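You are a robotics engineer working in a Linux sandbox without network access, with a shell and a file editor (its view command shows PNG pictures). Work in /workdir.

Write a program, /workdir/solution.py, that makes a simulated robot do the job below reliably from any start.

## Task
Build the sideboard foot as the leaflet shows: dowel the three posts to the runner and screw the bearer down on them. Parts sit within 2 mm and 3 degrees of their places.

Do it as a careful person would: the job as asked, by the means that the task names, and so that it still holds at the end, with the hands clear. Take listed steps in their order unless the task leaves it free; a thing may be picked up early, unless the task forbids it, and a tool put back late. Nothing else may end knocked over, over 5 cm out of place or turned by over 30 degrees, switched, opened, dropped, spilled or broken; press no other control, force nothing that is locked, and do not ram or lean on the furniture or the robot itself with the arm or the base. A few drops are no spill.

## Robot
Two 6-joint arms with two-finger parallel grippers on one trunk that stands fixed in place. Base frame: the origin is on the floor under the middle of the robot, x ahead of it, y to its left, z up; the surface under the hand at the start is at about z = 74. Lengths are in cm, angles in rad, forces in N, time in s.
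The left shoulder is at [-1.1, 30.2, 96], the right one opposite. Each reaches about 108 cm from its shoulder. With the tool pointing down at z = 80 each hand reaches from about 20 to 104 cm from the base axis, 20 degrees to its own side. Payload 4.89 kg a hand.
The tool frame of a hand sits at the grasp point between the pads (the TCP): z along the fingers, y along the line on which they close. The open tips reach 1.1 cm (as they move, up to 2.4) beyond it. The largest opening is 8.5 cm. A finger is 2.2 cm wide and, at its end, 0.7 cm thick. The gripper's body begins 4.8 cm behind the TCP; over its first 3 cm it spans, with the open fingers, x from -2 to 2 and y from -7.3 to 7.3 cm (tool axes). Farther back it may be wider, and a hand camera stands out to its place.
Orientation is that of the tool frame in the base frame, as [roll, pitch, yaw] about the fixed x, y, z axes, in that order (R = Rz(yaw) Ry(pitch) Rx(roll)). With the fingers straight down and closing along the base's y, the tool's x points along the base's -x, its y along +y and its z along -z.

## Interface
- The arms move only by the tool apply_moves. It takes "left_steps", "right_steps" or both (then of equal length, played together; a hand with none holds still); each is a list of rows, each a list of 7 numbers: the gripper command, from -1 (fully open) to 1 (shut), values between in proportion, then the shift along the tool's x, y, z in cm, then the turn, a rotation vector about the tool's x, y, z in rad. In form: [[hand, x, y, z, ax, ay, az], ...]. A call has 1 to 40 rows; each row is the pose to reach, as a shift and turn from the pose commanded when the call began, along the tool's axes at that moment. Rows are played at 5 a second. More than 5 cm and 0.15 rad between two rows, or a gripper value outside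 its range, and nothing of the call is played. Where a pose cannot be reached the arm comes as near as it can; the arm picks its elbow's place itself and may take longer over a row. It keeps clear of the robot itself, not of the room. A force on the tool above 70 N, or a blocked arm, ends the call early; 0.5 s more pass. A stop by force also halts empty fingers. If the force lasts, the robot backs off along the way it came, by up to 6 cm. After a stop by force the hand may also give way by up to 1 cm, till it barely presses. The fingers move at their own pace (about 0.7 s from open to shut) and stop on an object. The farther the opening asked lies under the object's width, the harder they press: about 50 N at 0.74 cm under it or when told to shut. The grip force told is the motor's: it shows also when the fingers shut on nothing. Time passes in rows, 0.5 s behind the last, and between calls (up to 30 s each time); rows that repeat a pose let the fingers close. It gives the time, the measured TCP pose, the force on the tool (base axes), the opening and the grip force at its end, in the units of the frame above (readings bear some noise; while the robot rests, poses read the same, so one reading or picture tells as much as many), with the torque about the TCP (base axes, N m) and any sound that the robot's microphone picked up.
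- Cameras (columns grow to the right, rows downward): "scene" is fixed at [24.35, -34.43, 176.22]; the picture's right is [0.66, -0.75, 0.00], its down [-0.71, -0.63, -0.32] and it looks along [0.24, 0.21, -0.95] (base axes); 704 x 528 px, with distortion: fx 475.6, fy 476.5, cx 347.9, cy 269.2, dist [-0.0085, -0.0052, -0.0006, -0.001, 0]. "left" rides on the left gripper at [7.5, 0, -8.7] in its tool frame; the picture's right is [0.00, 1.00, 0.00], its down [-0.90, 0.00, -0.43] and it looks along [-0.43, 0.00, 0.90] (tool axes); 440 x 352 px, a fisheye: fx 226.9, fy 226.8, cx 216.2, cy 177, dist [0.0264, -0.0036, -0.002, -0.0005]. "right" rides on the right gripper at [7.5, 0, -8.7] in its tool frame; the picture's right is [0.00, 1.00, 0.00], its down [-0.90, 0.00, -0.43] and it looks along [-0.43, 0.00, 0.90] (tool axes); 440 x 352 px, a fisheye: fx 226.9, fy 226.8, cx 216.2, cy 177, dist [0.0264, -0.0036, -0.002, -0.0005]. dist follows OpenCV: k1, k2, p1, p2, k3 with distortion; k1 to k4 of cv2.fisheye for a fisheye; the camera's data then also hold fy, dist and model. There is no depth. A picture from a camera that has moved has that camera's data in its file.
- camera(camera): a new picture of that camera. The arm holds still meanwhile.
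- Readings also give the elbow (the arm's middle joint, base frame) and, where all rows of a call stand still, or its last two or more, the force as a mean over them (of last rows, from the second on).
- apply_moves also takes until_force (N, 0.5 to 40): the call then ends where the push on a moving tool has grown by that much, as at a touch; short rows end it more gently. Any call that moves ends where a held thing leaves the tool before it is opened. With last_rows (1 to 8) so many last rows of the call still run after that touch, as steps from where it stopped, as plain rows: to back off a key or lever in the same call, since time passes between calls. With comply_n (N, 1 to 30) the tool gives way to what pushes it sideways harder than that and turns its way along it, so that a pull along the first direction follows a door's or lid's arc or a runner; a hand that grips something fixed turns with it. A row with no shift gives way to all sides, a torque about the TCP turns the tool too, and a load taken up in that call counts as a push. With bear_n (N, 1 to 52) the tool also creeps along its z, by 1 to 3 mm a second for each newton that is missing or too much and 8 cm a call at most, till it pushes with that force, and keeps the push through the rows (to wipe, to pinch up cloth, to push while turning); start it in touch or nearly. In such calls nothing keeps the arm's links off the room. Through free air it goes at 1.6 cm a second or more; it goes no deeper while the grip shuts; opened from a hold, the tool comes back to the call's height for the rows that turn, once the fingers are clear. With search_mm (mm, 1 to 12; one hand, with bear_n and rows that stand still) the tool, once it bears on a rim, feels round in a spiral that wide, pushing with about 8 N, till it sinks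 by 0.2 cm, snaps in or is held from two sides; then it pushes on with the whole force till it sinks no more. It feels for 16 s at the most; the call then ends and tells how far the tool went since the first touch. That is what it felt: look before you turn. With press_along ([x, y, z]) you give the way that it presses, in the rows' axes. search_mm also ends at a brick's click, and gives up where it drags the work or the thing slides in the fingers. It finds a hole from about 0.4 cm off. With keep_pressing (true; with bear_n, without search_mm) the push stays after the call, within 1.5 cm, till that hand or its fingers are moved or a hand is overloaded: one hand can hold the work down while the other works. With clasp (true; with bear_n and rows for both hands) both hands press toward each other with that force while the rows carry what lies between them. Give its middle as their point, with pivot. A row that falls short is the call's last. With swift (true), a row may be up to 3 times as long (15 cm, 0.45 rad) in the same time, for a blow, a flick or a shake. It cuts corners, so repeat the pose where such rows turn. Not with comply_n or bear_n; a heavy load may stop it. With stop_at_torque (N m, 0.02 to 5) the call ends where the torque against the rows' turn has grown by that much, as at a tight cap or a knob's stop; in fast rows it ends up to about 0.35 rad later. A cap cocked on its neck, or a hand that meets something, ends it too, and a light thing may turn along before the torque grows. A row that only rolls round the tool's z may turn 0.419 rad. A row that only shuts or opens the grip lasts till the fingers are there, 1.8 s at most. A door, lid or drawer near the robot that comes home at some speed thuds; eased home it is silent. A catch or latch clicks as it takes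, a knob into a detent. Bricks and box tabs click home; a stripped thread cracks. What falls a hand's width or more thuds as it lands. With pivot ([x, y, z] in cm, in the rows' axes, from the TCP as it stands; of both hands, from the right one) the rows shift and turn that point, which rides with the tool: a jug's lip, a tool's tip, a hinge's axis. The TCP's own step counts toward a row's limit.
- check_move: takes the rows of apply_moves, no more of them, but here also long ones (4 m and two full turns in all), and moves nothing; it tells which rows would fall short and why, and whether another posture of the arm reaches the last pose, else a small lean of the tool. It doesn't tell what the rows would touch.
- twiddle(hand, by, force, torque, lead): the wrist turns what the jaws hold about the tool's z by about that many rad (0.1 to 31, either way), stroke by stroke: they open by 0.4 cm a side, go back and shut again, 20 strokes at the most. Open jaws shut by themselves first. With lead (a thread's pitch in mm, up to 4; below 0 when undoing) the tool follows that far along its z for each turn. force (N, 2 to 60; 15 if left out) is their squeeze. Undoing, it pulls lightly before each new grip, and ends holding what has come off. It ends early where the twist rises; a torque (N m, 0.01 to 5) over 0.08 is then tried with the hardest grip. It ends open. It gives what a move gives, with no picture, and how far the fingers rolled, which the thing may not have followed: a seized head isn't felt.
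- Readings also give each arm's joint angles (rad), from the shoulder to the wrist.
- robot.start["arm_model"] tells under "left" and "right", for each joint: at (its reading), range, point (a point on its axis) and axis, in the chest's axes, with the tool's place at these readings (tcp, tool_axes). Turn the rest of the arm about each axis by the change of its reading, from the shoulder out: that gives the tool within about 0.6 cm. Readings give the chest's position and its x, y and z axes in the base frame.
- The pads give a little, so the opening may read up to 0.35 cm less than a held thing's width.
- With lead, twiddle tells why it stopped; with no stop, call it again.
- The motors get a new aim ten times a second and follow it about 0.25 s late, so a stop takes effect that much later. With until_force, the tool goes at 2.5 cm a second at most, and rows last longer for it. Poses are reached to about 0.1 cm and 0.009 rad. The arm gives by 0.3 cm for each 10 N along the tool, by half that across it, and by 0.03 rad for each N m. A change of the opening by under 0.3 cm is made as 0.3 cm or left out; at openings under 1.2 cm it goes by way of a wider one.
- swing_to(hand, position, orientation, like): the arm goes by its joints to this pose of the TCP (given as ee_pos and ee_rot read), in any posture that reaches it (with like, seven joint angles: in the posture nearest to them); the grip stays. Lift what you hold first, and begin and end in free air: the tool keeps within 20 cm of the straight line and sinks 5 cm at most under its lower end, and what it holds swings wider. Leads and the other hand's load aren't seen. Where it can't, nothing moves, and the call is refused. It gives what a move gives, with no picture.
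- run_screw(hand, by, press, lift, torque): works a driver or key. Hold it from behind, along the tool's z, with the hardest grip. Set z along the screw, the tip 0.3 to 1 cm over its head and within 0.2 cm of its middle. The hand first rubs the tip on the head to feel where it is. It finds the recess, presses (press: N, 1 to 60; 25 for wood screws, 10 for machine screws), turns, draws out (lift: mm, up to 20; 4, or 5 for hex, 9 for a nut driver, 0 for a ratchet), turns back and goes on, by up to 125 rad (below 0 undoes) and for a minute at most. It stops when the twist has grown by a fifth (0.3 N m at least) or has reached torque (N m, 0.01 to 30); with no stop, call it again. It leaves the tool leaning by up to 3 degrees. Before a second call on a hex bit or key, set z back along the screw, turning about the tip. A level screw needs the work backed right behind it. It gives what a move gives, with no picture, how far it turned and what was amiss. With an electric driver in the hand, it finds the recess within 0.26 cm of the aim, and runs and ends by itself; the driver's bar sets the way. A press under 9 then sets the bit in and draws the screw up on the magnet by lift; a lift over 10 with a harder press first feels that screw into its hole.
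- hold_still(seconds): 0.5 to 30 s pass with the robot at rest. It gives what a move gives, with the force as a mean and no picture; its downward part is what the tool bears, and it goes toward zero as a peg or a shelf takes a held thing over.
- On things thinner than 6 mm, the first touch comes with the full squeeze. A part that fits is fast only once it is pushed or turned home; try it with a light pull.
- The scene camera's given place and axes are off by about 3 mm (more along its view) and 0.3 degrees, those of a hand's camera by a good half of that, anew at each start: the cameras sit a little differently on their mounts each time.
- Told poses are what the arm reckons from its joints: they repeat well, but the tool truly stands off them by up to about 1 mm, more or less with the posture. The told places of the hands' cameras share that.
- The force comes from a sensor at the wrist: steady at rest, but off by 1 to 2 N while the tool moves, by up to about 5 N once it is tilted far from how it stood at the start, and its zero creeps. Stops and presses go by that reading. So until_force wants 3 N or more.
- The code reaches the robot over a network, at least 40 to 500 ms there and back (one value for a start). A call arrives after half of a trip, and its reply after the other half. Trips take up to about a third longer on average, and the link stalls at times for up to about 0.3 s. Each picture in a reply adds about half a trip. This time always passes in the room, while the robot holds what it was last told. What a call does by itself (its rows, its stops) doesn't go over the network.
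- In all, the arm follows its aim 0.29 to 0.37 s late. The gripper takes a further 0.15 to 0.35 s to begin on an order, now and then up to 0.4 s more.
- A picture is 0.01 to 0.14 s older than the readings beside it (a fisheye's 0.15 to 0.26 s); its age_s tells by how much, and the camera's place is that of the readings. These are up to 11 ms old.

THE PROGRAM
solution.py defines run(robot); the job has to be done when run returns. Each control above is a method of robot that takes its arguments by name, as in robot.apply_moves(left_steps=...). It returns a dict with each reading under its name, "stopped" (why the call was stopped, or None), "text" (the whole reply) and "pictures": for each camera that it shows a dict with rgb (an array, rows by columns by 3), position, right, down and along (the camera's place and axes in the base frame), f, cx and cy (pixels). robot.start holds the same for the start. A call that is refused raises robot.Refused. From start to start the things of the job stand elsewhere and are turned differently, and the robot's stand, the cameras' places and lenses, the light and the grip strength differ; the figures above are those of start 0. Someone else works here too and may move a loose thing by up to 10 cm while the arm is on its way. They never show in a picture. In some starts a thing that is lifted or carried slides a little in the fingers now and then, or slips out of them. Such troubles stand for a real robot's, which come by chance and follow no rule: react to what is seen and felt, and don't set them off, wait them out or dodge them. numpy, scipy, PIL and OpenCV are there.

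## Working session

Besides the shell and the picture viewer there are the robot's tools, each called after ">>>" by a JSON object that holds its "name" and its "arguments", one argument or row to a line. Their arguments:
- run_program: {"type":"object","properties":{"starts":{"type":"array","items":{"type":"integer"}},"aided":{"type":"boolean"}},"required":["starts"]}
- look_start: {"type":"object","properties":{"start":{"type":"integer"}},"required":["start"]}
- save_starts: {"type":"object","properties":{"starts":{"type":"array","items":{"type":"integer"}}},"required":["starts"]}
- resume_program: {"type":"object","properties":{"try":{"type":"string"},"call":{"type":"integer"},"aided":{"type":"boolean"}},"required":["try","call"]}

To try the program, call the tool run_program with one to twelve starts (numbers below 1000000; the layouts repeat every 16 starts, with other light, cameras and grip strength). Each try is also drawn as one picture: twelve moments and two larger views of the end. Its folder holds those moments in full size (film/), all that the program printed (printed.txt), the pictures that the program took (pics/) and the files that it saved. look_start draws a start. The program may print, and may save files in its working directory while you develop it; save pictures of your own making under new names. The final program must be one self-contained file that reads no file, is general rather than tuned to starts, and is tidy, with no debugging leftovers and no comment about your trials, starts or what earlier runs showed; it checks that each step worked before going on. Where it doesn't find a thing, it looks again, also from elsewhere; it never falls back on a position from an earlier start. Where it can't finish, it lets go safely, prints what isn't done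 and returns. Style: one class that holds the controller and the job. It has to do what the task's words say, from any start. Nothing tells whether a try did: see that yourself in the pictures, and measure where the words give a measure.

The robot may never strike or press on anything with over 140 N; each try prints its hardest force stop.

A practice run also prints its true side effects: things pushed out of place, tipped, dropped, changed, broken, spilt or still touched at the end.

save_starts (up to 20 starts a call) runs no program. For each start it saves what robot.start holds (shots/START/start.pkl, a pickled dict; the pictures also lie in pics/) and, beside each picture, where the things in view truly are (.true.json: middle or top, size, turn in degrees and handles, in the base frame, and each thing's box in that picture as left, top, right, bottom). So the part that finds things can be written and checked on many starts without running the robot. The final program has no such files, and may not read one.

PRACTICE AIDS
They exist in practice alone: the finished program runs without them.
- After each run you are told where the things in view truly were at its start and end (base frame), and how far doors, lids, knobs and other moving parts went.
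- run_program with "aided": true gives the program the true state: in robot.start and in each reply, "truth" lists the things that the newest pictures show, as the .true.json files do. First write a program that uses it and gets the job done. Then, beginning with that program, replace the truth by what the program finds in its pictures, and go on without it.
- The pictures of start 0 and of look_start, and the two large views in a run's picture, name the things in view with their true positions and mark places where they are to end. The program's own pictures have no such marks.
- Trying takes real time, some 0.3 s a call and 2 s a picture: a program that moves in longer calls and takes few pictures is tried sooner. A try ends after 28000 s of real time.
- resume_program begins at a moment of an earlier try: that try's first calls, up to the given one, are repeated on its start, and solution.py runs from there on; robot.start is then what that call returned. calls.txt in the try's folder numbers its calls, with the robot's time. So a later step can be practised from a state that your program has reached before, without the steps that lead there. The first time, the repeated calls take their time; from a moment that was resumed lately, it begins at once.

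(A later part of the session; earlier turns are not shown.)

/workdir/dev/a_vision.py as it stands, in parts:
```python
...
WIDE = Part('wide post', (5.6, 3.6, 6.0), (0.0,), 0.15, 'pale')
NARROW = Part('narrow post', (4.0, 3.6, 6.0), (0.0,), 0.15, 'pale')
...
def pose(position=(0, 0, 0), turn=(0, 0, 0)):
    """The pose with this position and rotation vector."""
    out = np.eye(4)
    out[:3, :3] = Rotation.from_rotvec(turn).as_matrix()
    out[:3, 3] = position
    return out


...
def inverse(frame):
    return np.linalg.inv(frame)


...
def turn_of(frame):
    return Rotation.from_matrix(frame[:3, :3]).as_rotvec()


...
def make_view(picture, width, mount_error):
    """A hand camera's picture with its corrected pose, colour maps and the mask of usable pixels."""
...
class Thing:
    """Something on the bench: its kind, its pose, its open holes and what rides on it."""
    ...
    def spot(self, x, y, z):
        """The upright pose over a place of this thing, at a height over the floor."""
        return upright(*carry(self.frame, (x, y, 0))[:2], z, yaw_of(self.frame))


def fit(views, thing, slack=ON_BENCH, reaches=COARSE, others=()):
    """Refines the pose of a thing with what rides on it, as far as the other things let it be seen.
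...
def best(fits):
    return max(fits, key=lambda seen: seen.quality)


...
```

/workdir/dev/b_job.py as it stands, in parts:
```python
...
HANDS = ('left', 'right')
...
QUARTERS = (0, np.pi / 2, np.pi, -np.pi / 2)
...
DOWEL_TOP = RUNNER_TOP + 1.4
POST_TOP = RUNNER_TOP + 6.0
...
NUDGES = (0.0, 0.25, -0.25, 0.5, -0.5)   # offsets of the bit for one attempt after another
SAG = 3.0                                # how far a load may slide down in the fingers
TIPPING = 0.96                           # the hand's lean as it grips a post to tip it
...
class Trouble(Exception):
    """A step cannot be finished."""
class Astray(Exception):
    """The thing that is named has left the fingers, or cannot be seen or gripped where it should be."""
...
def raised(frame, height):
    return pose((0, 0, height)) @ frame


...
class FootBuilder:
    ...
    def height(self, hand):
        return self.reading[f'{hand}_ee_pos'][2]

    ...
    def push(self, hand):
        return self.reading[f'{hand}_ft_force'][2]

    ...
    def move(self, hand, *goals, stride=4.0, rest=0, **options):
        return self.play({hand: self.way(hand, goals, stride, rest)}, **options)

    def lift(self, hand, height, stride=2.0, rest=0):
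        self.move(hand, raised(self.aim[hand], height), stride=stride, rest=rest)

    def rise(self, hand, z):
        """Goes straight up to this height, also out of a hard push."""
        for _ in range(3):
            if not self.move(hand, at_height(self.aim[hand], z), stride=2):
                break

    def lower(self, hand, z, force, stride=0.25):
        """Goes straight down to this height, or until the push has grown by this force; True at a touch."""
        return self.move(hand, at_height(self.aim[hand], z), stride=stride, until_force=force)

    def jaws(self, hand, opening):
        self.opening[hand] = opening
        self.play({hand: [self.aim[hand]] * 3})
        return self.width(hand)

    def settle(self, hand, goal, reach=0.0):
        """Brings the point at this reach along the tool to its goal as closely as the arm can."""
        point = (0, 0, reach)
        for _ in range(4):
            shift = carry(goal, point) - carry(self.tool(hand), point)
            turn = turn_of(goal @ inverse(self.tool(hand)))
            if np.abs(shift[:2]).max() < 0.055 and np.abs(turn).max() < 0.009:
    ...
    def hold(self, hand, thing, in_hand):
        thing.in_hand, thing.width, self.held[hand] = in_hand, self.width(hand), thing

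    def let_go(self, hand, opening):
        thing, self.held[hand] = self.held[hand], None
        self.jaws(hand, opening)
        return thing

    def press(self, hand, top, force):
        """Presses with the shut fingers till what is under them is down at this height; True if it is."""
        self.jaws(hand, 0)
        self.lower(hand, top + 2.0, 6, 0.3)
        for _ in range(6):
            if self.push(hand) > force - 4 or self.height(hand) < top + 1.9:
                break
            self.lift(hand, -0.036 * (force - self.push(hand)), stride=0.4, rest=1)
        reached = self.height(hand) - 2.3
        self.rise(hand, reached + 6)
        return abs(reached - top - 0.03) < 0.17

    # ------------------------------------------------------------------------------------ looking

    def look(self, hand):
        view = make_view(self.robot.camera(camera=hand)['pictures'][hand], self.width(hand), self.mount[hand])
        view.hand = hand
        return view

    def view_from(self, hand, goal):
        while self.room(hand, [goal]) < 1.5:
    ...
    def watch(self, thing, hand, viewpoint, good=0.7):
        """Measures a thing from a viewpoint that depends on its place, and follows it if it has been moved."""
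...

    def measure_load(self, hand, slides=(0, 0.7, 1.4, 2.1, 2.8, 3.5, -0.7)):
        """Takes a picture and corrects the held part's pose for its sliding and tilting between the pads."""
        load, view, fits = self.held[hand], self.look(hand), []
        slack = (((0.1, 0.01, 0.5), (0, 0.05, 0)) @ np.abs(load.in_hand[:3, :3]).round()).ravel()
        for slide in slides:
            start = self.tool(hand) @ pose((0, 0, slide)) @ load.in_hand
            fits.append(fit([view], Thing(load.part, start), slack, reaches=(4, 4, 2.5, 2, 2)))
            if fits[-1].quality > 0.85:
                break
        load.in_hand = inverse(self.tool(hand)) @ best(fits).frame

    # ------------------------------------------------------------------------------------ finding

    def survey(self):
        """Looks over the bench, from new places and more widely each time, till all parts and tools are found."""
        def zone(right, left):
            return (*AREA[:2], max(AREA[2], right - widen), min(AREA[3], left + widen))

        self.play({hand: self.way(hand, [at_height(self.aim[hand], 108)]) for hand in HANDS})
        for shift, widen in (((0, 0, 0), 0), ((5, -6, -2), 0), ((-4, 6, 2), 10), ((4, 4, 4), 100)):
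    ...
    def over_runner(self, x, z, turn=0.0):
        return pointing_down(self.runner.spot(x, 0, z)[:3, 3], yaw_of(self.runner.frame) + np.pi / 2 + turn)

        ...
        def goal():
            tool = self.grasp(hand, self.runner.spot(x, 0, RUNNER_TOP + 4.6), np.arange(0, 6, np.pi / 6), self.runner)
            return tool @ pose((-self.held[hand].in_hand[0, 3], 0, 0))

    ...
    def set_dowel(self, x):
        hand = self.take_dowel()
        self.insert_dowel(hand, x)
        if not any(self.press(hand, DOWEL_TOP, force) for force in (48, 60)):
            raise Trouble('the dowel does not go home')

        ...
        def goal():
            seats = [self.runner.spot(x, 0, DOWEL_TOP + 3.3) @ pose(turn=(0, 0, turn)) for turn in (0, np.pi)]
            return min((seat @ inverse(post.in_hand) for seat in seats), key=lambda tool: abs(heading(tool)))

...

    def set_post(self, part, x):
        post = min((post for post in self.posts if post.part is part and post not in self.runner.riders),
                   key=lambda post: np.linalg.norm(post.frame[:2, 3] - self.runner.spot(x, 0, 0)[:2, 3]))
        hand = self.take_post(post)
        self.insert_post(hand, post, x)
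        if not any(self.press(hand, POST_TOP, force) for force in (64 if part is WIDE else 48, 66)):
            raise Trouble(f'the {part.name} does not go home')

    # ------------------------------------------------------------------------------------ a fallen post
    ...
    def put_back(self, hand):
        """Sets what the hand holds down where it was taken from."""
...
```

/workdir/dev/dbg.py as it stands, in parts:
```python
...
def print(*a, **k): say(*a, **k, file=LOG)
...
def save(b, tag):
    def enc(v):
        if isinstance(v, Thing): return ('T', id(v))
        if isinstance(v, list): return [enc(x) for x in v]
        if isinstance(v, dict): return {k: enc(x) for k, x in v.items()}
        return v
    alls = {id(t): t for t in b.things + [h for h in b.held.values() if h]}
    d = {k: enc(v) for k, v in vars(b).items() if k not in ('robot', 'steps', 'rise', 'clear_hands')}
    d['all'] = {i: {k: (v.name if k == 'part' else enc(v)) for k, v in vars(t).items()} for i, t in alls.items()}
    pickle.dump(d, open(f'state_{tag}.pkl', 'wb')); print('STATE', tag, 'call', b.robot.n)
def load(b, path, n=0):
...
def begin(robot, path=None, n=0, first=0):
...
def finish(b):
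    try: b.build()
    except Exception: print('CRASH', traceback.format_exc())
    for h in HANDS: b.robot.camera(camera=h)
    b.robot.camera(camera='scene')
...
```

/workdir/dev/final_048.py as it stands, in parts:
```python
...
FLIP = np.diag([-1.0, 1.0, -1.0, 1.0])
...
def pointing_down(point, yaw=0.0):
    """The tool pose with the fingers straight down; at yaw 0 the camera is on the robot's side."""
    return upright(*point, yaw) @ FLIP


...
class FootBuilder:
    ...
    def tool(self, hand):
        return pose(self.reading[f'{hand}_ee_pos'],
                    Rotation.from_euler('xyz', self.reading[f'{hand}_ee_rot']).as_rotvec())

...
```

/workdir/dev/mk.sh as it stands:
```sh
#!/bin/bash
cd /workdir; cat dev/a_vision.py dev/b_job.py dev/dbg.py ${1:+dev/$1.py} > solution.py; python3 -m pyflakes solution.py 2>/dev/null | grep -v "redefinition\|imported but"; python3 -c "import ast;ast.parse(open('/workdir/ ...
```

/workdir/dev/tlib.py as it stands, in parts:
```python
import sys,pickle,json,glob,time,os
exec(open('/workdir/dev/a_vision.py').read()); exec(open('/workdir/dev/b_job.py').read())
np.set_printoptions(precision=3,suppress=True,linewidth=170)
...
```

View /workdir/pics/a.png

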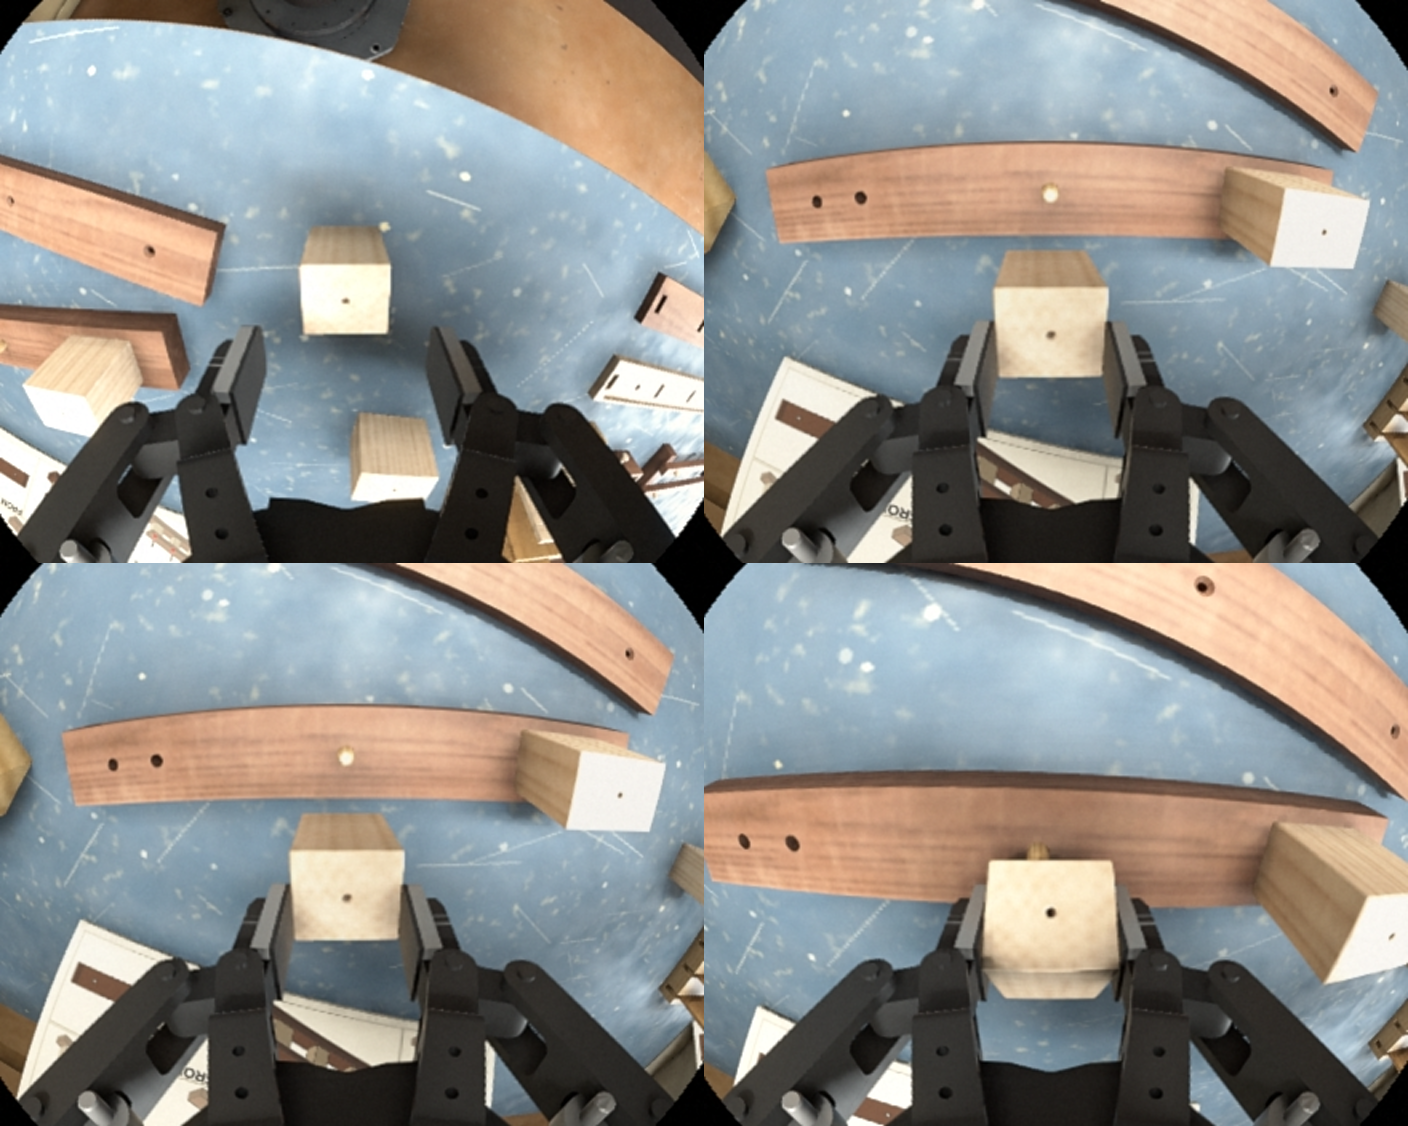

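```bash
cd /workdir && cat > dev/t46.py <<'EOF'
import sys, json, cv2, numpy as np
sys.path.insert(0, '/workdir/dev')
from final_048 import *
np.set_printoptions(precision=2, suppress=True, linewidth=200)
def view(run, n, width):
    d = json.load(open(f'/workdir/runs/{run}/pics/{n}.json')); d['rgb'] = cv2.imread(f'/workdir/runs/{run}/pics/{n}.png')[..., ::-1].copy()
    return make_view(d, width, np.eye(4))
if __name__ == '__main__':
  in_hand = inverse(pointing_down((0, 0, 0.7), np.pi / 2))
  for n in ('173_left', '181_left'):
    v = view('048_start177', n, 4.0); print(n, 'tool', v.tool[:3, 3], turn_of(v.tool @ FLIP))
    slack = (((0.1, 0.01, 0.5), (0, 0.05, 0)) @ np.abs(in_hand[:3, :3]).round()).ravel(); fits = []
    for slide in (0, 0.7, 1.4, 2.1, 2.8, 3.5, -0.7, 4.2):
        s = fit([v], Thing(NARROW, v.tool @ pose((0, 0, slide)) @ in_hand), slack, reaches=(4, 4, 2.5, 2, 2)); fits.append(s)
        ih = inverse(v.tool) @ s.frame
        print(slide, f'q{s.quality:.2f}', s.sought, s.marks, ih[:3, 3], np.degrees(turn_of(ih @ inverse(in_hand))), 'z', s.frame[2, 3].round(2))
    if n.startswith('173'): in_hand = inverse(v.tool) @ best(fits).frame
EOF
python3 dev/t46.py; sed -n 330,375p dev/a_vision.py
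```

```text
173_left tool [56.55 -6.85 86.97] [0.01 0.   0.28]
0 q0.34 [33. 18.] set() [ 0.01 -0.    0.64] [0.   0.73 0.  ] z 86.33
0.7 q0.38 [35. 24.] set() [ 0.02 -0.    1.57] [0.   0.75 0.  ] z 85.4
1.4 q0.36 [35. 28.] set() [ 0.02 -0.    2.15] [ 0.    0.77 -0.  ] z 84.82
2.1 q0.48 [37. 34.] {0.0} [0.02 0.   3.2 ] [ 0.    4.73 -0.  ] z 83.77
2.8 q0.47 [37. 38.] set() [ 0.03 -0.    3.62] [ 0.    0.61 -0.  ] z 83.35
3.5 q0.48 [37. 40.] set() [ 0.03 -0.    3.66] [ 0.    0.34 -0.  ] z 83.31
-0.7 q0.53 [22. 12.] set() [-0.02  0.    0.03] [-0.   -0.46 -0.  ] z 86.94
4.2 q0.73 [39. 48.] {0.0} [-0.15 -0.    5.18] [-0.   -7.85 -0.  ] z 81.79
181_left tool [52.49 -7.47 80.28] [0.02 0.   0.28]
0 q0.14 [39. 48.] set() [-0.16 -0.    5.28] [ 0.   -0.61 -0.  ] z 74.99
0.7 q0.02 [39. 50.] set() [-0.15 -0.    5.85] [ 0.   0.2 -0. ] z 74.43
1.4 q0.08 [39. 54.] set() [-0.16 -0.    6.7 ] [ 0.   -0.23 -0.  ] z 73.58
2.1 q0.12 [39. 56.] set() [-0.13 -0.    7.19] [-0.  -0.8  0. ] z 73.09
2.8 q0.01 [39. 68.] {0.0} [-0.16 -0.    8.33] [-0.   -1.61  0.  ] z 71.95
3.5 q0.20 [39. 68.] {0.0} [-0.14 -0.    8.78] [0.   2.99 0.  ] z 71.5
-0.7 q0.29 [39. 44.] {0.0} [-0.07 -0.    3.99] [-0.   -2.28 -0.  ] z 76.29
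4.2 q0.22 [39. 68.] set() [-0.17 -0.    9.47] [ 0.   -0.38 -0.  ] z 70.81
    free = np.flatnonzero(slack)
    members = [thing] + thing.riders
    sights = [Record(view=view, member=member, offset=inverse(thing.frame) @ member.frame,
                     alone=mask_for(view, [other for other in (*members, *others) if other is not member]),
                     open=mask_for(view, [other for other in (*members, *others) if other.top() > member.top() + 0.1]))
              for view, member in product(views, members)]

    def placed(values):
        change = np.zeros(6)
        change[free] = values
        return thing.frame @ pose(change[:3], change[3:])

    def misfits(values):
        frame = placed(values)
        return [misfit(sight.view, s, frame @ sight.offset) for sight, s in zip(sights, seen)]

    def residuals(trial):
        terms = [s.weights * soften(errors, max(0.7, reach / 4)) for s, errors in zip(seen, misfits(trial))]
        return np.concatenate(terms + [trial / np.asarray(slack)[free]])

    values = np.zeros(len(free))
    for reach in reaches:
        seen = [observe(sight.view, sight.alone if reach > 3 else sight.open, sight.member.part,
                        placed(values) @ sight.offset, reach, sight.member.holes) for sight in sights]
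        values = least_squares(residuals, values, method='lm', max_nfev=40).x
    good = sum(s.votes[np.abs(errors) < 1.2].sum(axis=0) for s, errors in zip(seen, misfits(values)))
    sought = sum(s.sought for s in seen)
    return Record(part=thing.part, frame=placed(values), quality=np.mean(good / np.maximum(sought, 8)), sought=sought,
                  marks={x for sight, s in zip(sights, seen) if sight.member is thing for x in s.marks})


def best(fits):
    return max(fits, key=lambda seen: seen.quality)


def calibrate(views, start):
    """The camera's error on its mount, from views of the runner's holes with the hand turned differently."""
    values = np.zeros(9)
    spread = np.array([0.15, 0.15, 0.15, 0.004, 0.004, 0.004, 2, 2, 0.2])

    def unpack(trial):
        return pose(trial[:3], trial[3:6]), start @ upright(trial[6], trial[7], 0, trial[8])

    for reach in (6, 4, 3, 2):
        error, frame = unpack(values)
        for view in views:
```

```bash
cd /workdir && cat > dev/t47.py <<'EOF'
import glob, re, numpy as np
rows = []
for f in sorted(glob.glob('/workdir/runs/0[234]*/log.txt')):
    cur = None; prev = ''
    for l in open(f):
        m = re.match(r'#(\d+) pic \w measure_load<(\w+)', l)
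        if m:
            cur = dict(run=f.split('/')[3], n=m[1], who=m[2], stage='down' if ' lower<' in prev else 'air', q=[], l=l.strip()[-90:]); rows.append(cur); continue
        m = re.match(r'\s+fit (.*) q(\S+) .* d \[(.*?)\] \[(.*?)\]', l)
        if m and cur is not None and 'measure_load' in l: cur['q'].append(float(m[2])); cur['part'] = m[1]
        elif l.startswith('#'): cur = None; prev = l
for stage in ('air', 'down'):
    for part in ('wide post', 'narrow post'):
        r = [c for c in rows if c['stage'] == stage and c['q'] and c['part'] == part]
        q = np.array([max(c['q']) for c in r]); print(stage, part, len(q), np.percentile(q, [0, 1, 5, 25, 50]).round(2))
        for c in r:
            if max(c['q']) < 0.72: print('   ', c['run'], c['n'], c['q'], c['l'])
EOF
python3 dev/t47.py
```

```text
air wide post 94 [0.23 0.55 0.73 0.91 0.96]
    022_start120 195 [0.23] <insert_post<set_post<finish INHAND wide post [0.15 0.03 4.35] tilt 90 model [0.  0.  1.5]
    024_start121 92 [0.6, 0.64, 0.26, 0.26, 0.2, 0.2, 0.22] _post<set_post<persist INHAND wide post [-0.    0.07  0.77] tilt 90 model [ 0.  -0.   0.7]
    024_start121 199 [0.69, 0.58, 0.19, 0.15, 0.12, 0.12, 0.17] insert_post<set_post<persist INHAND wide post [0.04 0.   0.65] tilt 90 model [0.  0.  0.7]
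    024_start122 202 [0.57, 0.57, 0.26, 0.19, 0.16, 0.12, 0.32] ert_post<set_post<persist INHAND wide post [0.06 0.02 0.78] tilt 90 model [-0.   0.   0.7]
    036_start160 216 [0.7, 0.71, 0.26, 0.16, 0.13, 0.11, 0.18] <set_post<persist<persist INHAND wide post [-0.01  0.05  0.71] tilt 90 model [0.  0.  0.7]
air narrow post 51 [0.69 0.7  0.76 0.89 0.96]
    036_start152 146 [0.69, 0.43, 0.34, 0.31, 0.26, 0.21, 0.69] post<persist<persist INHAND narrow post [-0.06  0.06  0.68] tilt 90 model [ 0.  -0.   0.7]
down wide post 69 [0.68 0.72 0.75 0.93 0.98]
    036_start154 101 [0.68, 0.29, 0.17, 0.2, 0.33, 0.15, 0.21] ost<persist<persist INHAND wide post [-0.01 -0.05  0.68] tilt 90 model [-0.13  0.01  0.82]
down narrow post 36 [0.75 0.76 0.8  0.92 0.95]
```

```bash
cd /workdir && python3 - <<'EOF'
s = open('dev/b_job.py').read()
a = s.index("    def press(self, hand, top, force):"); b = s.index("    # ------------------------------------------------------------------------------------ looking")
s = s[:a] + '''    def press(self, hand, top, forces):
        """Presses what is under the shut fingers down to this height; tells how far over it they have stopped."""
        self.jaws(hand, 0)
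        for force in forces:
            self.lower(hand, top + 2.0, 6, 0.3)
            for _ in range(6):
                if self.push(hand) > force - 4 or self.height(hand) < top + 1.9:
                    break
                self.lift(hand, -0.036 * (force - self.push(hand)), stride=0.4, rest=1)
            proud = self.height(hand) - 2.33 - top
            self.rise(hand, self.height(hand) + 3.7)
            if abs(proud) < HOME:
                break
        return proud

''' + s[b:]
s = s.replace("SAG = 3.0 ", "HOME = 0.17                              # how near to its height a pressed part has to come\nSAG = 3.0 ")
s = s.replace('''        if not any(self.press(hand, DOWEL_TOP, force) for force in (48, 60)):
''', '''        if abs(self.press(hand, DOWEL_TOP, (48, 60))) > HOME:
''')
s = s.replace('''        if not any(self.press(hand, POST_TOP, force) for force in (64 if part is WIDE else 48, 66)):
            raise Trouble(f'the {part.name} does not go home')
''', '''        proud = self.press(hand, POST_TOP, (64 if part is WIDE else 48, 66))
        if proud < -2 * HOME:
            raise Astray(post)
        self.runner.riders.append(post)
        if abs(proud) > HOME:
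            raise Trouble(f'the {part.name} does not go home')
''')
a = s.index("    def measure_load(self"); b = s.index("    # ------------------------------------------------------------------------------------ finding")
s = s[:a] + '''    def measure_load(self, hand, slides=(0, 0.7, 1.4, 2.1, 2.8, 3.5, 4.2, 4.9, -0.7)):
        """Corrects the held part's pose for its sliding and tilting between the pads; False if it is not made out."""
        load, view, fits = self.held[hand], self.look(hand), []
        slack = (((0.1, 0.01, 0.5), (0, 0.05, 0)) @ np.abs(load.in_hand[:3, :3]).round()).ravel()
        for slide in slides:
            start = self.tool(hand) @ pose((0, 0, slide)) @ load.in_hand
            fits.append(fit([view], Thing(load.part, start), slack, reaches=(4, 4, 2.5, 2, 2)))
            if fits[-1].quality > 0.85:
                break
        if best(fits).quality < 0.5:
            return False
        load.in_hand = inverse(self.tool(hand)) @ best(fits).frame
        return True

''' + s[b:]
a = s.index("        for _ in range(3):\n            self.watch(self.runner, hand, lambda: self.over_runner(x, 87)"); b = s.index("    def set_post(self")
s = s[:a] + '''        for _ in range(3):
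            self.watch(self.runner, hand, lambda: self.over_runner(x, 87) @ pose((-4, 0, 0)))
            if not self.measure_load(hand):
                break
            self.move(hand, raised(goal(), 1), goal(), stride=2, rest=1)
            self.settle(hand, goal(), 4.0)
            self.lower(hand, goal()[2, 3] - 1.9, 22, 0.15)
            if not self.measure_load(hand):
                break
            seat = self.runner.spot(x, 0, POST_TOP - 3)
            off = (self.tool(hand) @ post.in_hand - seat)[:3, 3]
            if np.abs(off[:2]).max() < 0.7 and -0.5 < off[2] < 1.1:
                self.let_go(hand, post.part.size[0] + 2.0).frame = seat
                return self.rise(hand, 87.0)
            self.lift(hand, 3, rest=2)
        self.put_back(hand)
        raise Astray(post)

''' + s[b:]
open('dev/b_job.py', 'w').write(s)
EOF
diff dev/b_job_048.py dev/b_job.py; grep -n '.\{121,\}' dev/b_job.py
cat > dev/t48.py <<'EOF'
import sys; sys.path.insert(0, '/workdir/dev')
from t46 import *
v = view('048_start177', '181_left', 4.0)
for z in (0.03, 0.7, 2, 3.5):
    in_hand = pose((0, 0, z - 0.7)) @ inverse(pointing_down((0, 0, 0.7), np.pi / 2))
    slack = (((0.1, 0.01, 0.5), (0, 0.05, 0)) @ np.abs(in_hand[:3, :3]).round()).ravel()
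    fits = [fit([v], Thing(NARROW, v.tool @ pose((0, 0, slide)) @ in_hand), slack, reaches=(4, 4, 2.5, 2, 2)) for slide in (0, 0.7, 1.4, 2.1, 2.8, 3.5, 4.2, 4.9, -0.7)]
    print(z, [round(f.quality, 2) for f in fits], best(fits).frame[:3, 3])
EOF
python3 dev/t48.py
```

```text
25a26
> HOME = 0.17                              # how near to its height a pressed part has to come
265,266c266,267
<     def press(self, hand, top, force):
<         """Presses with the shut fingers till what is under them is down at this height; True if it is."""
---
>     def press(self, hand, top, forces):
>         """Presses what is under the shut fingers down to this height; tells how far over it they have stopped."""
268,270c269,277
<         self.lower(hand, top + 2.0, 6, 0.3)
<         for _ in range(6):
<             if self.push(hand) > force - 4 or self.height(hand) < top + 1.9:
---
>         for force in forces:
>             self.lower(hand, top + 2.0, 6, 0.3)
>             for _ in range(6):
>                 if self.push(hand) > force - 4 or self.height(hand) < top + 1.9:
>                     break
>                 self.lift(hand, -0.036 * (force - self.push(hand)), stride=0.4, rest=1)
>             proud = self.height(hand) - 2.33 - top
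>             self.rise(hand, self.height(hand) + 3.7)
>             if abs(proud) < HOME:
272,275c279
<             self.lift(hand, -0.036 * (force - self.push(hand)), stride=0.4, rest=1)
<         reached = self.height(hand) - 2.3
<         self.rise(hand, reached + 6)
<         return abs(reached - top - 0.03) < 0.17
---
>         return proud
365,366c369,370
<     def measure_load(self, hand, slides=(0, 0.7, 1.4, 2.1, 2.8, 3.5, -0.7)):
<         """Takes a picture and corrects the held part's pose for its sliding and tilting between the pads."""
---
>     def measure_load(self, hand, slides=(0, 0.7, 1.4, 2.1, 2.8, 3.5, 4.2, 4.9, -0.7)):
>         """Corrects the held part's pose for its sliding and tilting between the pads; False if it is not made out."""
373a378,379
>         if best(fits).quality < 0.5:
>             return False
374a381
>         return True
503c510
<         if not any(self.press(hand, DOWEL_TOP, force) for force in (48, 60)):
---
>         if abs(self.press(hand, DOWEL_TOP, (48, 60))) > HOME:
530c537,538
<             self.measure_load(hand)
---
>             if not self.measure_load(hand):
>                 break
534,538c542,547
<             self.measure_load(hand)
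<             if (self.tool(hand) @ post.in_hand)[2, 3] < DOWEL_TOP + 2.7:
<                 self.let_go(hand, post.part.size[0] + 2.0)
<                 post.frame = self.runner.spot(x, 0, POST_TOP - 3)
<                 self.runner.riders.append(post)
---
>             if not self.measure_load(hand):
>                 break
>             seat = self.runner.spot(x, 0, POST_TOP - 3)
>             off = (self.tool(hand) @ post.in_hand - seat)[:3, 3]
>             if np.abs(off[:2]).max() < 0.7 and -0.5 < off[2] < 1.1:
>                 self.let_go(hand, post.part.size[0] + 2.0).frame = seat
541c550,551
<         raise Trouble(f'the {post.part.name} does not go onto its dowels')
---
>         self.put_back(hand)
>         raise Astray(post)
548c558,562
<         if not any(self.press(hand, POST_TOP, force) for force in (64 if part is WIDE else 48, 66)):
---
>         proud = self.press(hand, POST_TOP, (64 if part is WIDE else 48, 66))
>         if proud < -2 * HOME:
>             raise Astray(post)
>         self.runner.riders.append(post)
>         if abs(proud) > HOME:
0.03 [np.float64(0.62), np.float64(0.18), np.float64(0.24), np.float64(0.41), np.float64(0.15), np.float64(0.23), np.float64(0.11), np.float64(0.1), np.float64(0.34)] [52.44 -7.48 80.29]
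0.7 [np.float64(0.23), np.float64(0.22), np.float64(0.41), np.float64(0.15), np.float64(0.23), np.float64(0.11), np.float64(0.1), np.float64(0.01), np.float64(0.62)] [52.44 -7.48 80.29]
2 [np.float64(0.41), np.float64(0.41), np.float64(0.23), np.float64(0.11), np.float64(0.1), np.float64(0.01), np.float64(0.15), np.float64(0.23), np.float64(0.24)] [52.41 -7.44 78.08]
3.5 [np.float64(0.23), np.float64(0.11), np.float64(0.1), np.float64(0.01), np.float64(0.15), np.float64(0.23), np.float64(0.23), np.float64(0.04), np.float64(0.15)] [52.42 -7.41 76.82]
```

```bash
cd /workdir && sed -i 's/if best(fits).quality < 0.5:/if best(fits).quality < 0.4:/' dev/b_job.py && grep -n "quality < 0.4" dev/b_job.py && cat > dev/e19.py <<'EOF'


def run(robot):
    b = begin(robot)
    steps = b.steps
    b.steps = lambda: steps()[:6]
    finish(b)
EOF
bash dev/mk.sh e19
```

```text
378:        if best(fits).quality < 0.4:
```

>>> {"name": "run_program", "arguments": {
  "starts": [177],
  "aided": true
}}

```text
start 177: the program ran to its end; ended at 275 s after 156 calls; force stops 0; side effects: none; picture: runs/049_start177/film.png
truly, at the start (base frame, cm): foot runner middle [52.6, -7.9, 75.3], turned -74.0 degrees; wide post middle [51.7, 26.5, 77.0], turned 177.0 degrees; narrow post middle [38.1, 18.8, 77.0], turned 166.0 degrees; wide post middle [59.7, 20.8, 77.0], turned -172.0 degrees; foot bearer middle [39.7, -5.2, 74.9], turned -93.0 degrees; wooden dowel middle [34.3, -30.1, 77.8], turned -97.0 degrees; wooden dowel middle [33.9, -33.1, 77.8], turned -97.0 degrees; wood screw middle [33.6, -36.1, 76.6], turned -97.0 degrees; wooden dowel middle [33.2, -39.0, 77.8], turned -97.0 degrees; wood screw middle [37.3, -30.5, 76.6], turned -97.0 degrees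; wooden dowel middle [36.9, -33.4, 77.8], turned -97.0 degrees; wooden dowel middle [36.5, -36.4, 77.8], turned -97.0 degrees; wood screw middle [36.2, -39.4, 76.6], turned -97.0 degrees; electric cross screwdriver middle [58.3, -37.5, 89.9], turned -127.0 degrees; cross screwdriver middle [53.3, -44.2, 84.1], turned -127.0 degrees; way bar (green end pushed in: it drives in; red: o middle [57.9, -37.2, 84.8], slid to 0.5 (shut -0.5, open 0.5)
truly, at the end (base frame, cm): foot runner middle [52.6, -7.8, 75.3], turned -74.0 degrees; wide post middle [51.7, 26.5, 77.0], turned 177.0 degrees; narrow post middle [52.6, -7.8, 79.6], turned -146.0 degrees; wide post middle [49.2, 4.2, 79.6], turned 176.0 degrees; foot bearer middle [39.7, -5.2, 74.9], turned -93.0 degrees; wood screw middle [33.6, -36.1, 76.6], turned -97.0 degrees; wooden dowel middle [33.2, -39.0, 77.8], turned -97.0 degrees; wood screw middle [37.3, -30.5, 76.6], turned -97.0 degrees; wooden dowel middle [36.5, -36.4, 77.8], turned -97.0 degrees; wood screw middle [36.2, -39.4, 76.6], turned -97.0 degrees; cross screwdriver middle [53.3, -44.2, 84.1], turned -127.0 degrees; electric cross screwdriver middle [58.3, -37.5, 89.9], turned -127.0 degrees; striped model door middle [48.7, 42.5, 79.5], turned -90.0 degrees; striped model door middle [52.2, 42.5, 79.5], turned -90.0 degrees; wide back panel middle [55.7, 42.5, 79.5], turned -90.0 degrees; narrow back panel middle [59.2, 42.5, 79.5], turned -90.0 degrees
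truly, parts that move: way bar (green end pushed in: it drives in; red: o slides from -5 (shut) to 5 (open) mm: 5 at the start, 5 to 5 on the way, 5 at the end
```

```bash
cd /workdir && awk '/STEP 5/,0' runs/049_start177/log.txt | grep -vE "^\s+\| " | cut -c1-170
```

```text
STEP 5 set the middle post
#130 t234 r travel<park<hand_for<take_post<set_post [ 52.08 -52.13 109.89] F [ 0.   0.6 -0.7] w 0.0 g 39 
#132 t238 l travel<watch<take_post<set_post [37.97 18.75 85.74] F [-0.2 -0.1  1.1] w 5.96 g 0 
#133 pic l watch<take_post<set_post<persist 
   fit narrow post q1.00 n[39 68] m1 d [0.01 0.01 0.  ] [0.  0.  0.2] err [-0.06  0.02  0.  ] fit_thing<best<watch<take_post
   fit narrow post q1.00 n[39 68] m1 d [0.01 0.01 0.  ] [0.  0.  0.3] err [-0.06  0.02  0.  ] fit_thing<best<watch<take_post
#134 t239 l travel<close_on<take_post<set_post [38.07 18.8  83.26] F [0.2 0.7 0.3] w 5.96 g 0 
#135 t242 l lower<close_on<take_post<set_post [38.01 18.81 77.76] F [0.2 0.3 0.8] w 5.96 g 0 
#136 t244 l jaws<close_on<take_post<set_post<persist [38.01 18.81 77.76] F [0.5 0.2 0.9] w 4.0 g 50 
#137 t246 l take_post<set_post<persist [37.98 18.79 80.71] F [-0.5 -0.2 -0.6] w 4.0 g 51 
#138 t249 l travel<watch<insert_post<set_post [56.43 -6.79 87.  ] F [0.6 0.4 0. ] w 4.0 g 51 
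#139 pic l watch<insert_post<set_post<persist INHAND narrow post [-0.1   0.07  0.8 ] tilt 90 model [-0.   0.   0.7]
   fit runner q0.86 n[131 141] m2 d [-0.   -0.06  0.  ] [0.  0.  0.1] err [-0.07  0.02  0.  ] fit_thing<best<watch<insert_po
   fit runner q0.86 n[131 141] m2 d [-0.   -0.06  0.  ] [0.  0.  0.1] err [-0.07  0.02  0.  ] fit_thing<best<watch<insert_po
#140 pic l measure_load<insert_post<set_post<persist<persist INHAND narrow post [-0.1   0.07  0.8 ] tilt 90 model [-0.   0.   0.7]
   fit narrow post q0.98 n[33 16] m1 d [-0.01  0.07 -0.09] [ 0.9 -0.  -0. ] err [-0.01 -0.06  0.  ] measure_load<insert_post<set_p
#141 t252 l insert_post<set_post<persist<persist [52.49 -7.96 82.07] F [-0.5  0.   0.5] w 4.0 g 50 
#142 t253 l settle<insert_post<set_post<persist [52.42 -7.86 82.07] F [-0.5  0.1  0.3] w 4.0 g 50 
#143 t256 l lower<insert_post<set_post<persist [52.47 -7.92 80.91] F [-3.1  2.5 16.9] w 4.0 g 50 
#144 pic l measure_load<insert_post<set_post<persist<persist INHAND narrow post [-0.16  0.08  0.81] tilt 90 model [-0.07  0.01  0.79]
   fit narrow post q0.94 n[33 16] m1 d [-0.01  0.03 -0.01] [-0.  0. -0.] err [-0.04 -0.08  0.01] measure_load<insert_post<set_p
#145 t258 l jaws<let_go<insert_post<set_post<persist [52.46 -7.92 80.9 ] F [ 0.1 -0.4  1.1] w 6.0 g 0 
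#146 t260 l rise<insert_post<set_post<persist [52.44 -7.9  87.  ] F [ 0.1 -0.5 -0.1] w 6.0 g 0 
#147 t262 l jaws<press<set_post<persist<persist [52.44 -7.91 86.99] F [-0.1 -0.2  0.2] w 0.0 g 38 
#148 t264 l lower<press<set_post<persist [52.48 -7.91 85.55] F [-1.1  0.3  2.1] w 0.0 g 42 TOUCH
#149 t266 l press<set_post<persist [52.5  -7.94 85.11] F [-5.7  4.8 27.7] w 0.0 g 42 
#150 t267 l press<set_post<persist [52.47 -7.92 84.99] F [-8.   5.6 38.8] w 0.0 g 42 
#151 t268 l press<set_post<persist [52.46 -7.94 84.99] F [-9.5  6.9 47.3] w 0.0 g 42 
#152 t270 l rise<press<set_post<persist [52.48 -7.91 88.7 ] F [-0.6 -0.2 -0.2] w 0.0 g 38 
The foot is built.
#153 t274 l travel<park<clear_hands<finish [ 48.02  42.09 106.01] F [0.1 0.5 0.8] w 0.0 g 38 
#154 pic l finish 
#155 pic r finish 
#156 pic s finish 
```

```bash
cd /workdir && cat > dev/e20.py <<'EOF'


def run(robot):
    t = robot.start['t']; call = 142 if t < 258 else 151 if t < 267 else 153
    b = begin(robot, '/workdir/runs/049_start177/state_5.pkl', call, first=5)
    b.aim = {h: b.tool(h) for h in HANDS}; b.opening = {'left': 0 if call < 153 else 6.0, 'right': 0}
    post = next(p for p in b.posts if p.part is NARROW)
    take, insert = b.take_post, b.insert_post
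    def take_once(post):
        b.take_post = take
        if call < 153:
            grasp = b.grasp('left', raised(post.frame, 0.7), QUARTERS[1::2], post)
            b.hold('left', post, pose((0, 0, 4.5 * (call == 151))) @ inverse(grasp) @ post.frame)
        return 'left'
    def insert_once(hand, post, x):
        b.insert_post = insert
        if call == 151:
            print('made out', b.measure_load(hand)); b.put_back(hand); raise Astray(post)
        post.frame = b.runner.spot(x, 0, POST_TOP - 3)
    b.take_post = take_once
    if call > 142: b.insert_post = insert_once
    steps = b.steps
    b.steps = lambda: steps()[:1]
    finish(b)
EOF
bash dev/mk.sh e20
```

```text
(no output)
```

>>> {"name": "resume_program", "arguments": {
  "try": "048_start177",
  "call": 142,
  "aided": true
}}

```text
start 177: the program ran to its end; ended at 256 s after 4 calls; force stops 0; side effects: none; picture: runs/050_start177/film.png
truly, at the start (base frame, cm): foot runner middle [52.6, -7.9, 75.3], turned -74.0 degrees; wide post middle [51.7, 26.5, 77.0], turned 177.0 degrees; narrow post middle [38.1, 18.8, 77.0], turned 166.0 degrees; wide post middle [59.7, 20.8, 77.0], turned -172.0 degrees; foot bearer middle [39.7, -5.2, 74.9], turned -93.0 degrees; wooden dowel middle [34.3, -30.1, 77.8], turned -97.0 degrees; wooden dowel middle [33.9, -33.1, 77.8], turned -97.0 degrees; wood screw middle [33.6, -36.1, 76.6], turned -97.0 degrees; wooden dowel middle [33.2, -39.0, 77.8], turned -97.0 degrees; wood screw middle [37.3, -30.5, 76.6], turned -97.0 degrees; wooden dowel middle [36.9, -33.4, 77.8], turned -97.0 degrees; wooden dowel middle [36.5, -36.4, 77.8], turned -97.0 degrees; wood screw middle [36.2, -39.4, 76.6], turned -97.0 degrees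; electric cross screwdriver middle [58.3, -37.5, 89.9], turned -127.0 degrees; cross screwdriver middle [53.3, -44.2, 84.1], turned -127.0 degrees; way bar (green end pushed in: it drives in; red: o middle [57.9, -37.2, 84.8], slid to 0.5 (shut -0.5, open 0.5)
truly, at the end (base frame, cm): foot runner middle [52.8, -7.9, 75.3], turned -74.0 degrees; wide post middle [51.7, 26.5, 77.0], turned 177.0 degrees; narrow post middle [56.1, 4.5, 75.8], turned 174.0 degrees; wide post middle [49.3, 4.2, 79.6], turned -81.0 degrees; foot bearer middle [39.7, -5.2, 74.9], turned -93.0 degrees; wood screw middle [33.6, -36.1, 76.6], turned -97.0 degrees; wooden dowel middle [33.2, -39.0, 77.8], turned -97.0 degrees; wood screw middle [37.3, -30.5, 76.6], turned -97.0 degrees; wooden dowel middle [52.8, -7.9, 76.5], turned -104.0 degrees; wooden dowel middle [36.5, -36.4, 77.8], turned -97.0 degrees; wood screw middle [36.2, -39.4, 76.6], turned -97.0 degrees; cross screwdriver middle [53.3, -44.2, 84.1], turned -127.0 degrees; electric cross screwdriver middle [58.3, -37.5, 89.9], turned -127.0 degrees; way bar (green end pushed in: it drives in; red: o middle [57.9, -37.2, 84.8], slid to 0.5 (shut -0.5, open 0.5); foot leaflet middle [83.6, -6.6, 87.3], turned -94.0 degrees; electric cross screwdriver shaft middle [58.3, -37.5, 79.5], turned to -0.0 degrees (shut 0.0, open 360.0)
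truly, parts that move: way bar (green end pushed in: it drives in; red: o slides from -5 (shut) to 5 (open) mm: 5 at the start, 5 to 5 on the way, 5 at the end; electric cross screwdriver shaft turns from 0 (shut) to 360 (open) degrees: -0 at the start, -0 to -0 on the way, -0 at the end
```

>>> {"name": "resume_program", "arguments": {
  "try": "048_start177",
  "call": 151,
  "aided": true
}}

```text
start 177: the program ran to its end; ended at 271 s after 4 calls; force stops 0; side effects: foot post is still touched; picture: runs/051_start177/film.png
truly, at the start (base frame, cm): foot runner middle [52.6, -7.9, 75.3], turned -74.0 degrees; wide post middle [51.7, 26.5, 77.0], turned 177.0 degrees; narrow post middle [38.1, 18.8, 77.0], turned 166.0 degrees; wide post middle [59.7, 20.8, 77.0], turned -172.0 degrees; foot bearer middle [39.7, -5.2, 74.9], turned -93.0 degrees; wooden dowel middle [34.3, -30.1, 77.8], turned -97.0 degrees; wooden dowel middle [33.9, -33.1, 77.8], turned -97.0 degrees; wood screw middle [33.6, -36.1, 76.6], turned -97.0 degrees; wooden dowel middle [33.2, -39.0, 77.8], turned -97.0 degrees; wood screw middle [37.3, -30.5, 76.6], turned -97.0 degrees; wooden dowel middle [36.9, -33.4, 77.8], turned -97.0 degrees; wooden dowel middle [36.5, -36.4, 77.8], turned -97.0 degrees; wood screw middle [36.2, -39.4, 76.6], turned -97.0 degrees; electric cross screwdriver middle [58.3, -37.5, 89.9], turned -127.0 degrees; cross screwdriver middle [53.3, -44.2, 84.1], turned -127.0 degrees; way bar (green end pushed in: it drives in; red: o middle [57.9, -37.2, 84.8], slid to 0.5 (shut -0.5, open 0.5)
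truly, at the end (base frame, cm): foot runner middle [51.2, -8.2, 75.3], turned -77.0 degrees; wide post middle [51.7, 26.5, 77.0], turned 177.0 degrees; narrow post middle [49.2, 42.1, 103.2], turned 180.0 degrees; wide post middle [48.3, 3.9, 79.6], turned -97.0 degrees; foot bearer middle [39.7, -5.2, 74.9], turned -93.0 degrees; wood screw middle [33.6, -36.1, 76.6], turned -97.0 degrees; wooden dowel middle [33.2, -39.0, 77.8], turned -97.0 degrees; wood screw middle [37.3, -30.5, 76.6], turned -97.0 degrees; wooden dowel middle [51.2, -8.2, 76.5], turned -107.0 degrees; wooden dowel middle [36.5, -36.4, 77.8], turned -97.0 degrees; wood screw middle [36.2, -39.4, 76.6], turned -97.0 degrees; cross screwdriver middle [53.3, -44.2, 84.1], turned -127.0 degrees; electric cross screwdriver middle [58.3, -37.5, 89.9], turned -127.0 degrees; striped model door middle [48.7, 42.5, 79.5], turned -90.0 degrees; striped model door middle [52.2, 42.5, 79.5], turned -90.0 degrees; wide back panel middle [55.7, 42.5, 79.5], turned -90.0 degrees
truly, parts that move: way bar (green end pushed in: it drives in; red: o slides from -5 (shut) to 5 (open) mm: 5 at the start, 5 to 5 on the way, 5 at the end
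```

>>> {"name": "resume_program", "arguments": {
  "try": "048_start177",
  "call": 153,
  "aided": true
}}

```text
start 177: the program ran to its end; ended at 274 s after 4 calls; force stops 0; side effects: none; picture: runs/052_start177/film.png
truly, at the start (base frame, cm): foot runner middle [52.6, -7.9, 75.3], turned -74.0 degrees; wide post middle [51.7, 26.5, 77.0], turned 177.0 degrees; narrow post middle [38.1, 18.8, 77.0], turned 166.0 degrees; wide post middle [59.7, 20.8, 77.0], turned -172.0 degrees; foot bearer middle [39.7, -5.2, 74.9], turned -93.0 degrees; wooden dowel middle [34.3, -30.1, 77.8], turned -97.0 degrees; wooden dowel middle [33.9, -33.1, 77.8], turned -97.0 degrees; wood screw middle [33.6, -36.1, 76.6], turned -97.0 degrees; wooden dowel middle [33.2, -39.0, 77.8], turned -97.0 degrees; wood screw middle [37.3, -30.5, 76.6], turned -97.0 degrees; wooden dowel middle [36.9, -33.4, 77.8], turned -97.0 degrees; wooden dowel middle [36.5, -36.4, 77.8], turned -97.0 degrees; wood screw middle [36.2, -39.4, 76.6], turned -97.0 degrees; electric cross screwdriver middle [58.3, -37.5, 89.9], turned -127.0 degrees; cross screwdriver middle [53.3, -44.2, 84.1], turned -127.0 degrees; way bar (green end pushed in: it drives in; red: o middle [57.9, -37.2, 84.8], slid to 0.5 (shut -0.5, open 0.5)
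truly, at the end (base frame, cm): foot runner middle [51.3, -8.2, 75.3], turned -77.0 degrees; wide post middle [51.7, 26.5, 77.0], turned 177.0 degrees; narrow post middle [55.5, -6.7, 77.2], turned -167.0 degrees; wide post middle [48.4, 4.0, 79.6], turned -98.0 degrees; foot bearer middle [39.7, -5.2, 74.9], turned -93.0 degrees; wood screw middle [33.6, -36.1, 76.6], turned -97.0 degrees; wooden dowel middle [33.2, -39.0, 77.8], turned -97.0 degrees; wood screw middle [37.3, -30.5, 76.6], turned -97.0 degrees; wooden dowel middle [51.3, -8.2, 76.5], turned -107.0 degrees; wooden dowel middle [36.5, -36.4, 77.8], turned -97.0 degrees; wood screw middle [36.2, -39.4, 76.6], turned -97.0 degrees; cross screwdriver middle [53.3, -44.2, 84.1], turned -127.0 degrees; electric cross screwdriver middle [58.3, -37.5, 89.9], turned -127.0 degrees; striped model door middle [48.7, 42.5, 79.5], turned -90.0 degrees; striped model door middle [52.2, 42.5, 79.5], turned -90.0 degrees; wide back panel middle [55.7, 42.5, 79.5], turned -90.0 degrees
truly, parts that move: way bar (green end pushed in: it drives in; red: o slides from -5 (shut) to 5 (open) mm: 5 at the start, 5 to 5 on the way, 5 at the end
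```

```bash
cd /workdir && cat runs/050_start177/log.txt | cut -c1-200 | head -30
```

```text
CRASH Traceback (most recent call last):
  File "solution.py", line 1790, in persist
    try: return _persist(self, step)
                ~~~~~~~~^^^^^^^^^^^^
  File "solution.py", line 1654, in persist
    return step()
  File "solution.py", line 1825, in step
    save(b, i if not os.path.exists(f'state_{i}.pkl') else f'{i}_{b.robot.n}'); print('STEP', i, name); return f()
    ~~~~^^^^^^^^^^^^^^^^^^^^^^^^^^^^^^^^^^^^^^^^^^^^^^^^^^^^^^^^^^^^^^^^^^^^^^
  File "solution.py", line 1807, in save
    pickle.dump(d, open(f'state_{tag}.pkl', 'wb')); print('STATE', tag, 'call', b.robot.n)
    ~~~~~~~~~~~^^^^^^^^^^^^^^^^^^^^^^^^^^^^^^^^^^^
AttributeError: Can't get local object 'run.<locals>.take_once'

Stopped: Can't get local object 'run.<locals>.take_once'. Not done: set the middle post.
#143 t256 l travel<park<clear_hands<finish [ 56.62  -6.68 104.23] F [ 0.1  0.4 -0.1] w 0.6 g 2 stopped in row 5 (left hand): the held thing left the tool; the commanded pose is now the measured one
      | heard: thud
#144 pic l finish 
#145 pic r finish 
#146 pic s finish 
```

```bash
cd /workdir && sed -i "s/if k not in ('robot', 'steps', 'rise', 'clear_hands')}/if k not in ('robot', 'steps', 'rise', 'clear_hands', 'take_post', 'insert_post')}/" dev/dbg.py && bash dev/mk.sh e20
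```

```text
(no output)
```

>>> {"name": "resume_program", "arguments": {
  "try": "048_start177",
  "call": 142,
  "aided": true
}}

```text
start 177: the program ran to its end; ended at 280 s after 18 calls; force stops 0; side effects: none; picture: runs/053_start177/film.png
truly, at the start (base frame, cm): foot runner middle [52.6, -7.9, 75.3], turned -74.0 degrees; wide post middle [51.7, 26.5, 77.0], turned 177.0 degrees; narrow post middle [38.1, 18.8, 77.0], turned 166.0 degrees; wide post middle [59.7, 20.8, 77.0], turned -172.0 degrees; foot bearer middle [39.7, -5.2, 74.9], turned -93.0 degrees; wooden dowel middle [34.3, -30.1, 77.8], turned -97.0 degrees; wooden dowel middle [33.9, -33.1, 77.8], turned -97.0 degrees; wood screw middle [33.6, -36.1, 76.6], turned -97.0 degrees; wooden dowel middle [33.2, -39.0, 77.8], turned -97.0 degrees; wood screw middle [37.3, -30.5, 76.6], turned -97.0 degrees; wooden dowel middle [36.9, -33.4, 77.8], turned -97.0 degrees; wooden dowel middle [36.5, -36.4, 77.8], turned -97.0 degrees; wood screw middle [36.2, -39.4, 76.6], turned -97.0 degrees; electric cross screwdriver middle [58.3, -37.5, 89.9], turned -127.0 degrees; cross screwdriver middle [53.3, -44.2, 84.1], turned -127.0 degrees; way bar (green end pushed in: it drives in; red: o middle [57.9, -37.2, 84.8], slid to 0.5 (shut -0.5, open 0.5)
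truly, at the end (base frame, cm): foot runner middle [52.8, -7.9, 75.3], turned -74.0 degrees; wide post middle [51.7, 26.5, 77.0], turned 177.0 degrees; narrow post middle [52.8, -7.9, 79.6], turned 159.0 degrees; wide post middle [49.4, 4.1, 79.6], turned -95.0 degrees; foot bearer middle [39.7, -5.2, 74.9], turned -93.0 degrees; wood screw middle [33.6, -36.1, 76.6], turned -97.0 degrees; wooden dowel middle [33.2, -39.0, 77.8], turned -97.0 degrees; wood screw middle [37.3, -30.5, 76.6], turned -97.0 degrees; wooden dowel middle [36.5, -36.4, 77.8], turned -97.0 degrees; wood screw middle [36.2, -39.4, 76.6], turned -97.0 degrees; cross screwdriver middle [53.3, -44.2, 84.1], turned -127.0 degrees; electric cross screwdriver middle [58.3, -37.5, 89.9], turned -127.0 degrees; striped model door middle [48.7, 42.5, 79.5], turned -90.0 degrees; striped model door middle [52.2, 42.5, 79.5], turned -90.0 degrees; wide back panel middle [55.7, 42.5, 79.5], turned -90.0 degrees; narrow back panel middle [59.2, 42.5, 79.5], turned -90.0 degrees
truly, parts that move: way bar (green end pushed in: it drives in; red: o slides from -5 (shut) to 5 (open) mm: 5 at the start, 5 to 5 on the way, 5 at the end; electric cross screwdriver shaft turns from 0 (shut) to 360 (open) degrees: -0 at the start, -0 to -0 on the way, -0 at the end
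```

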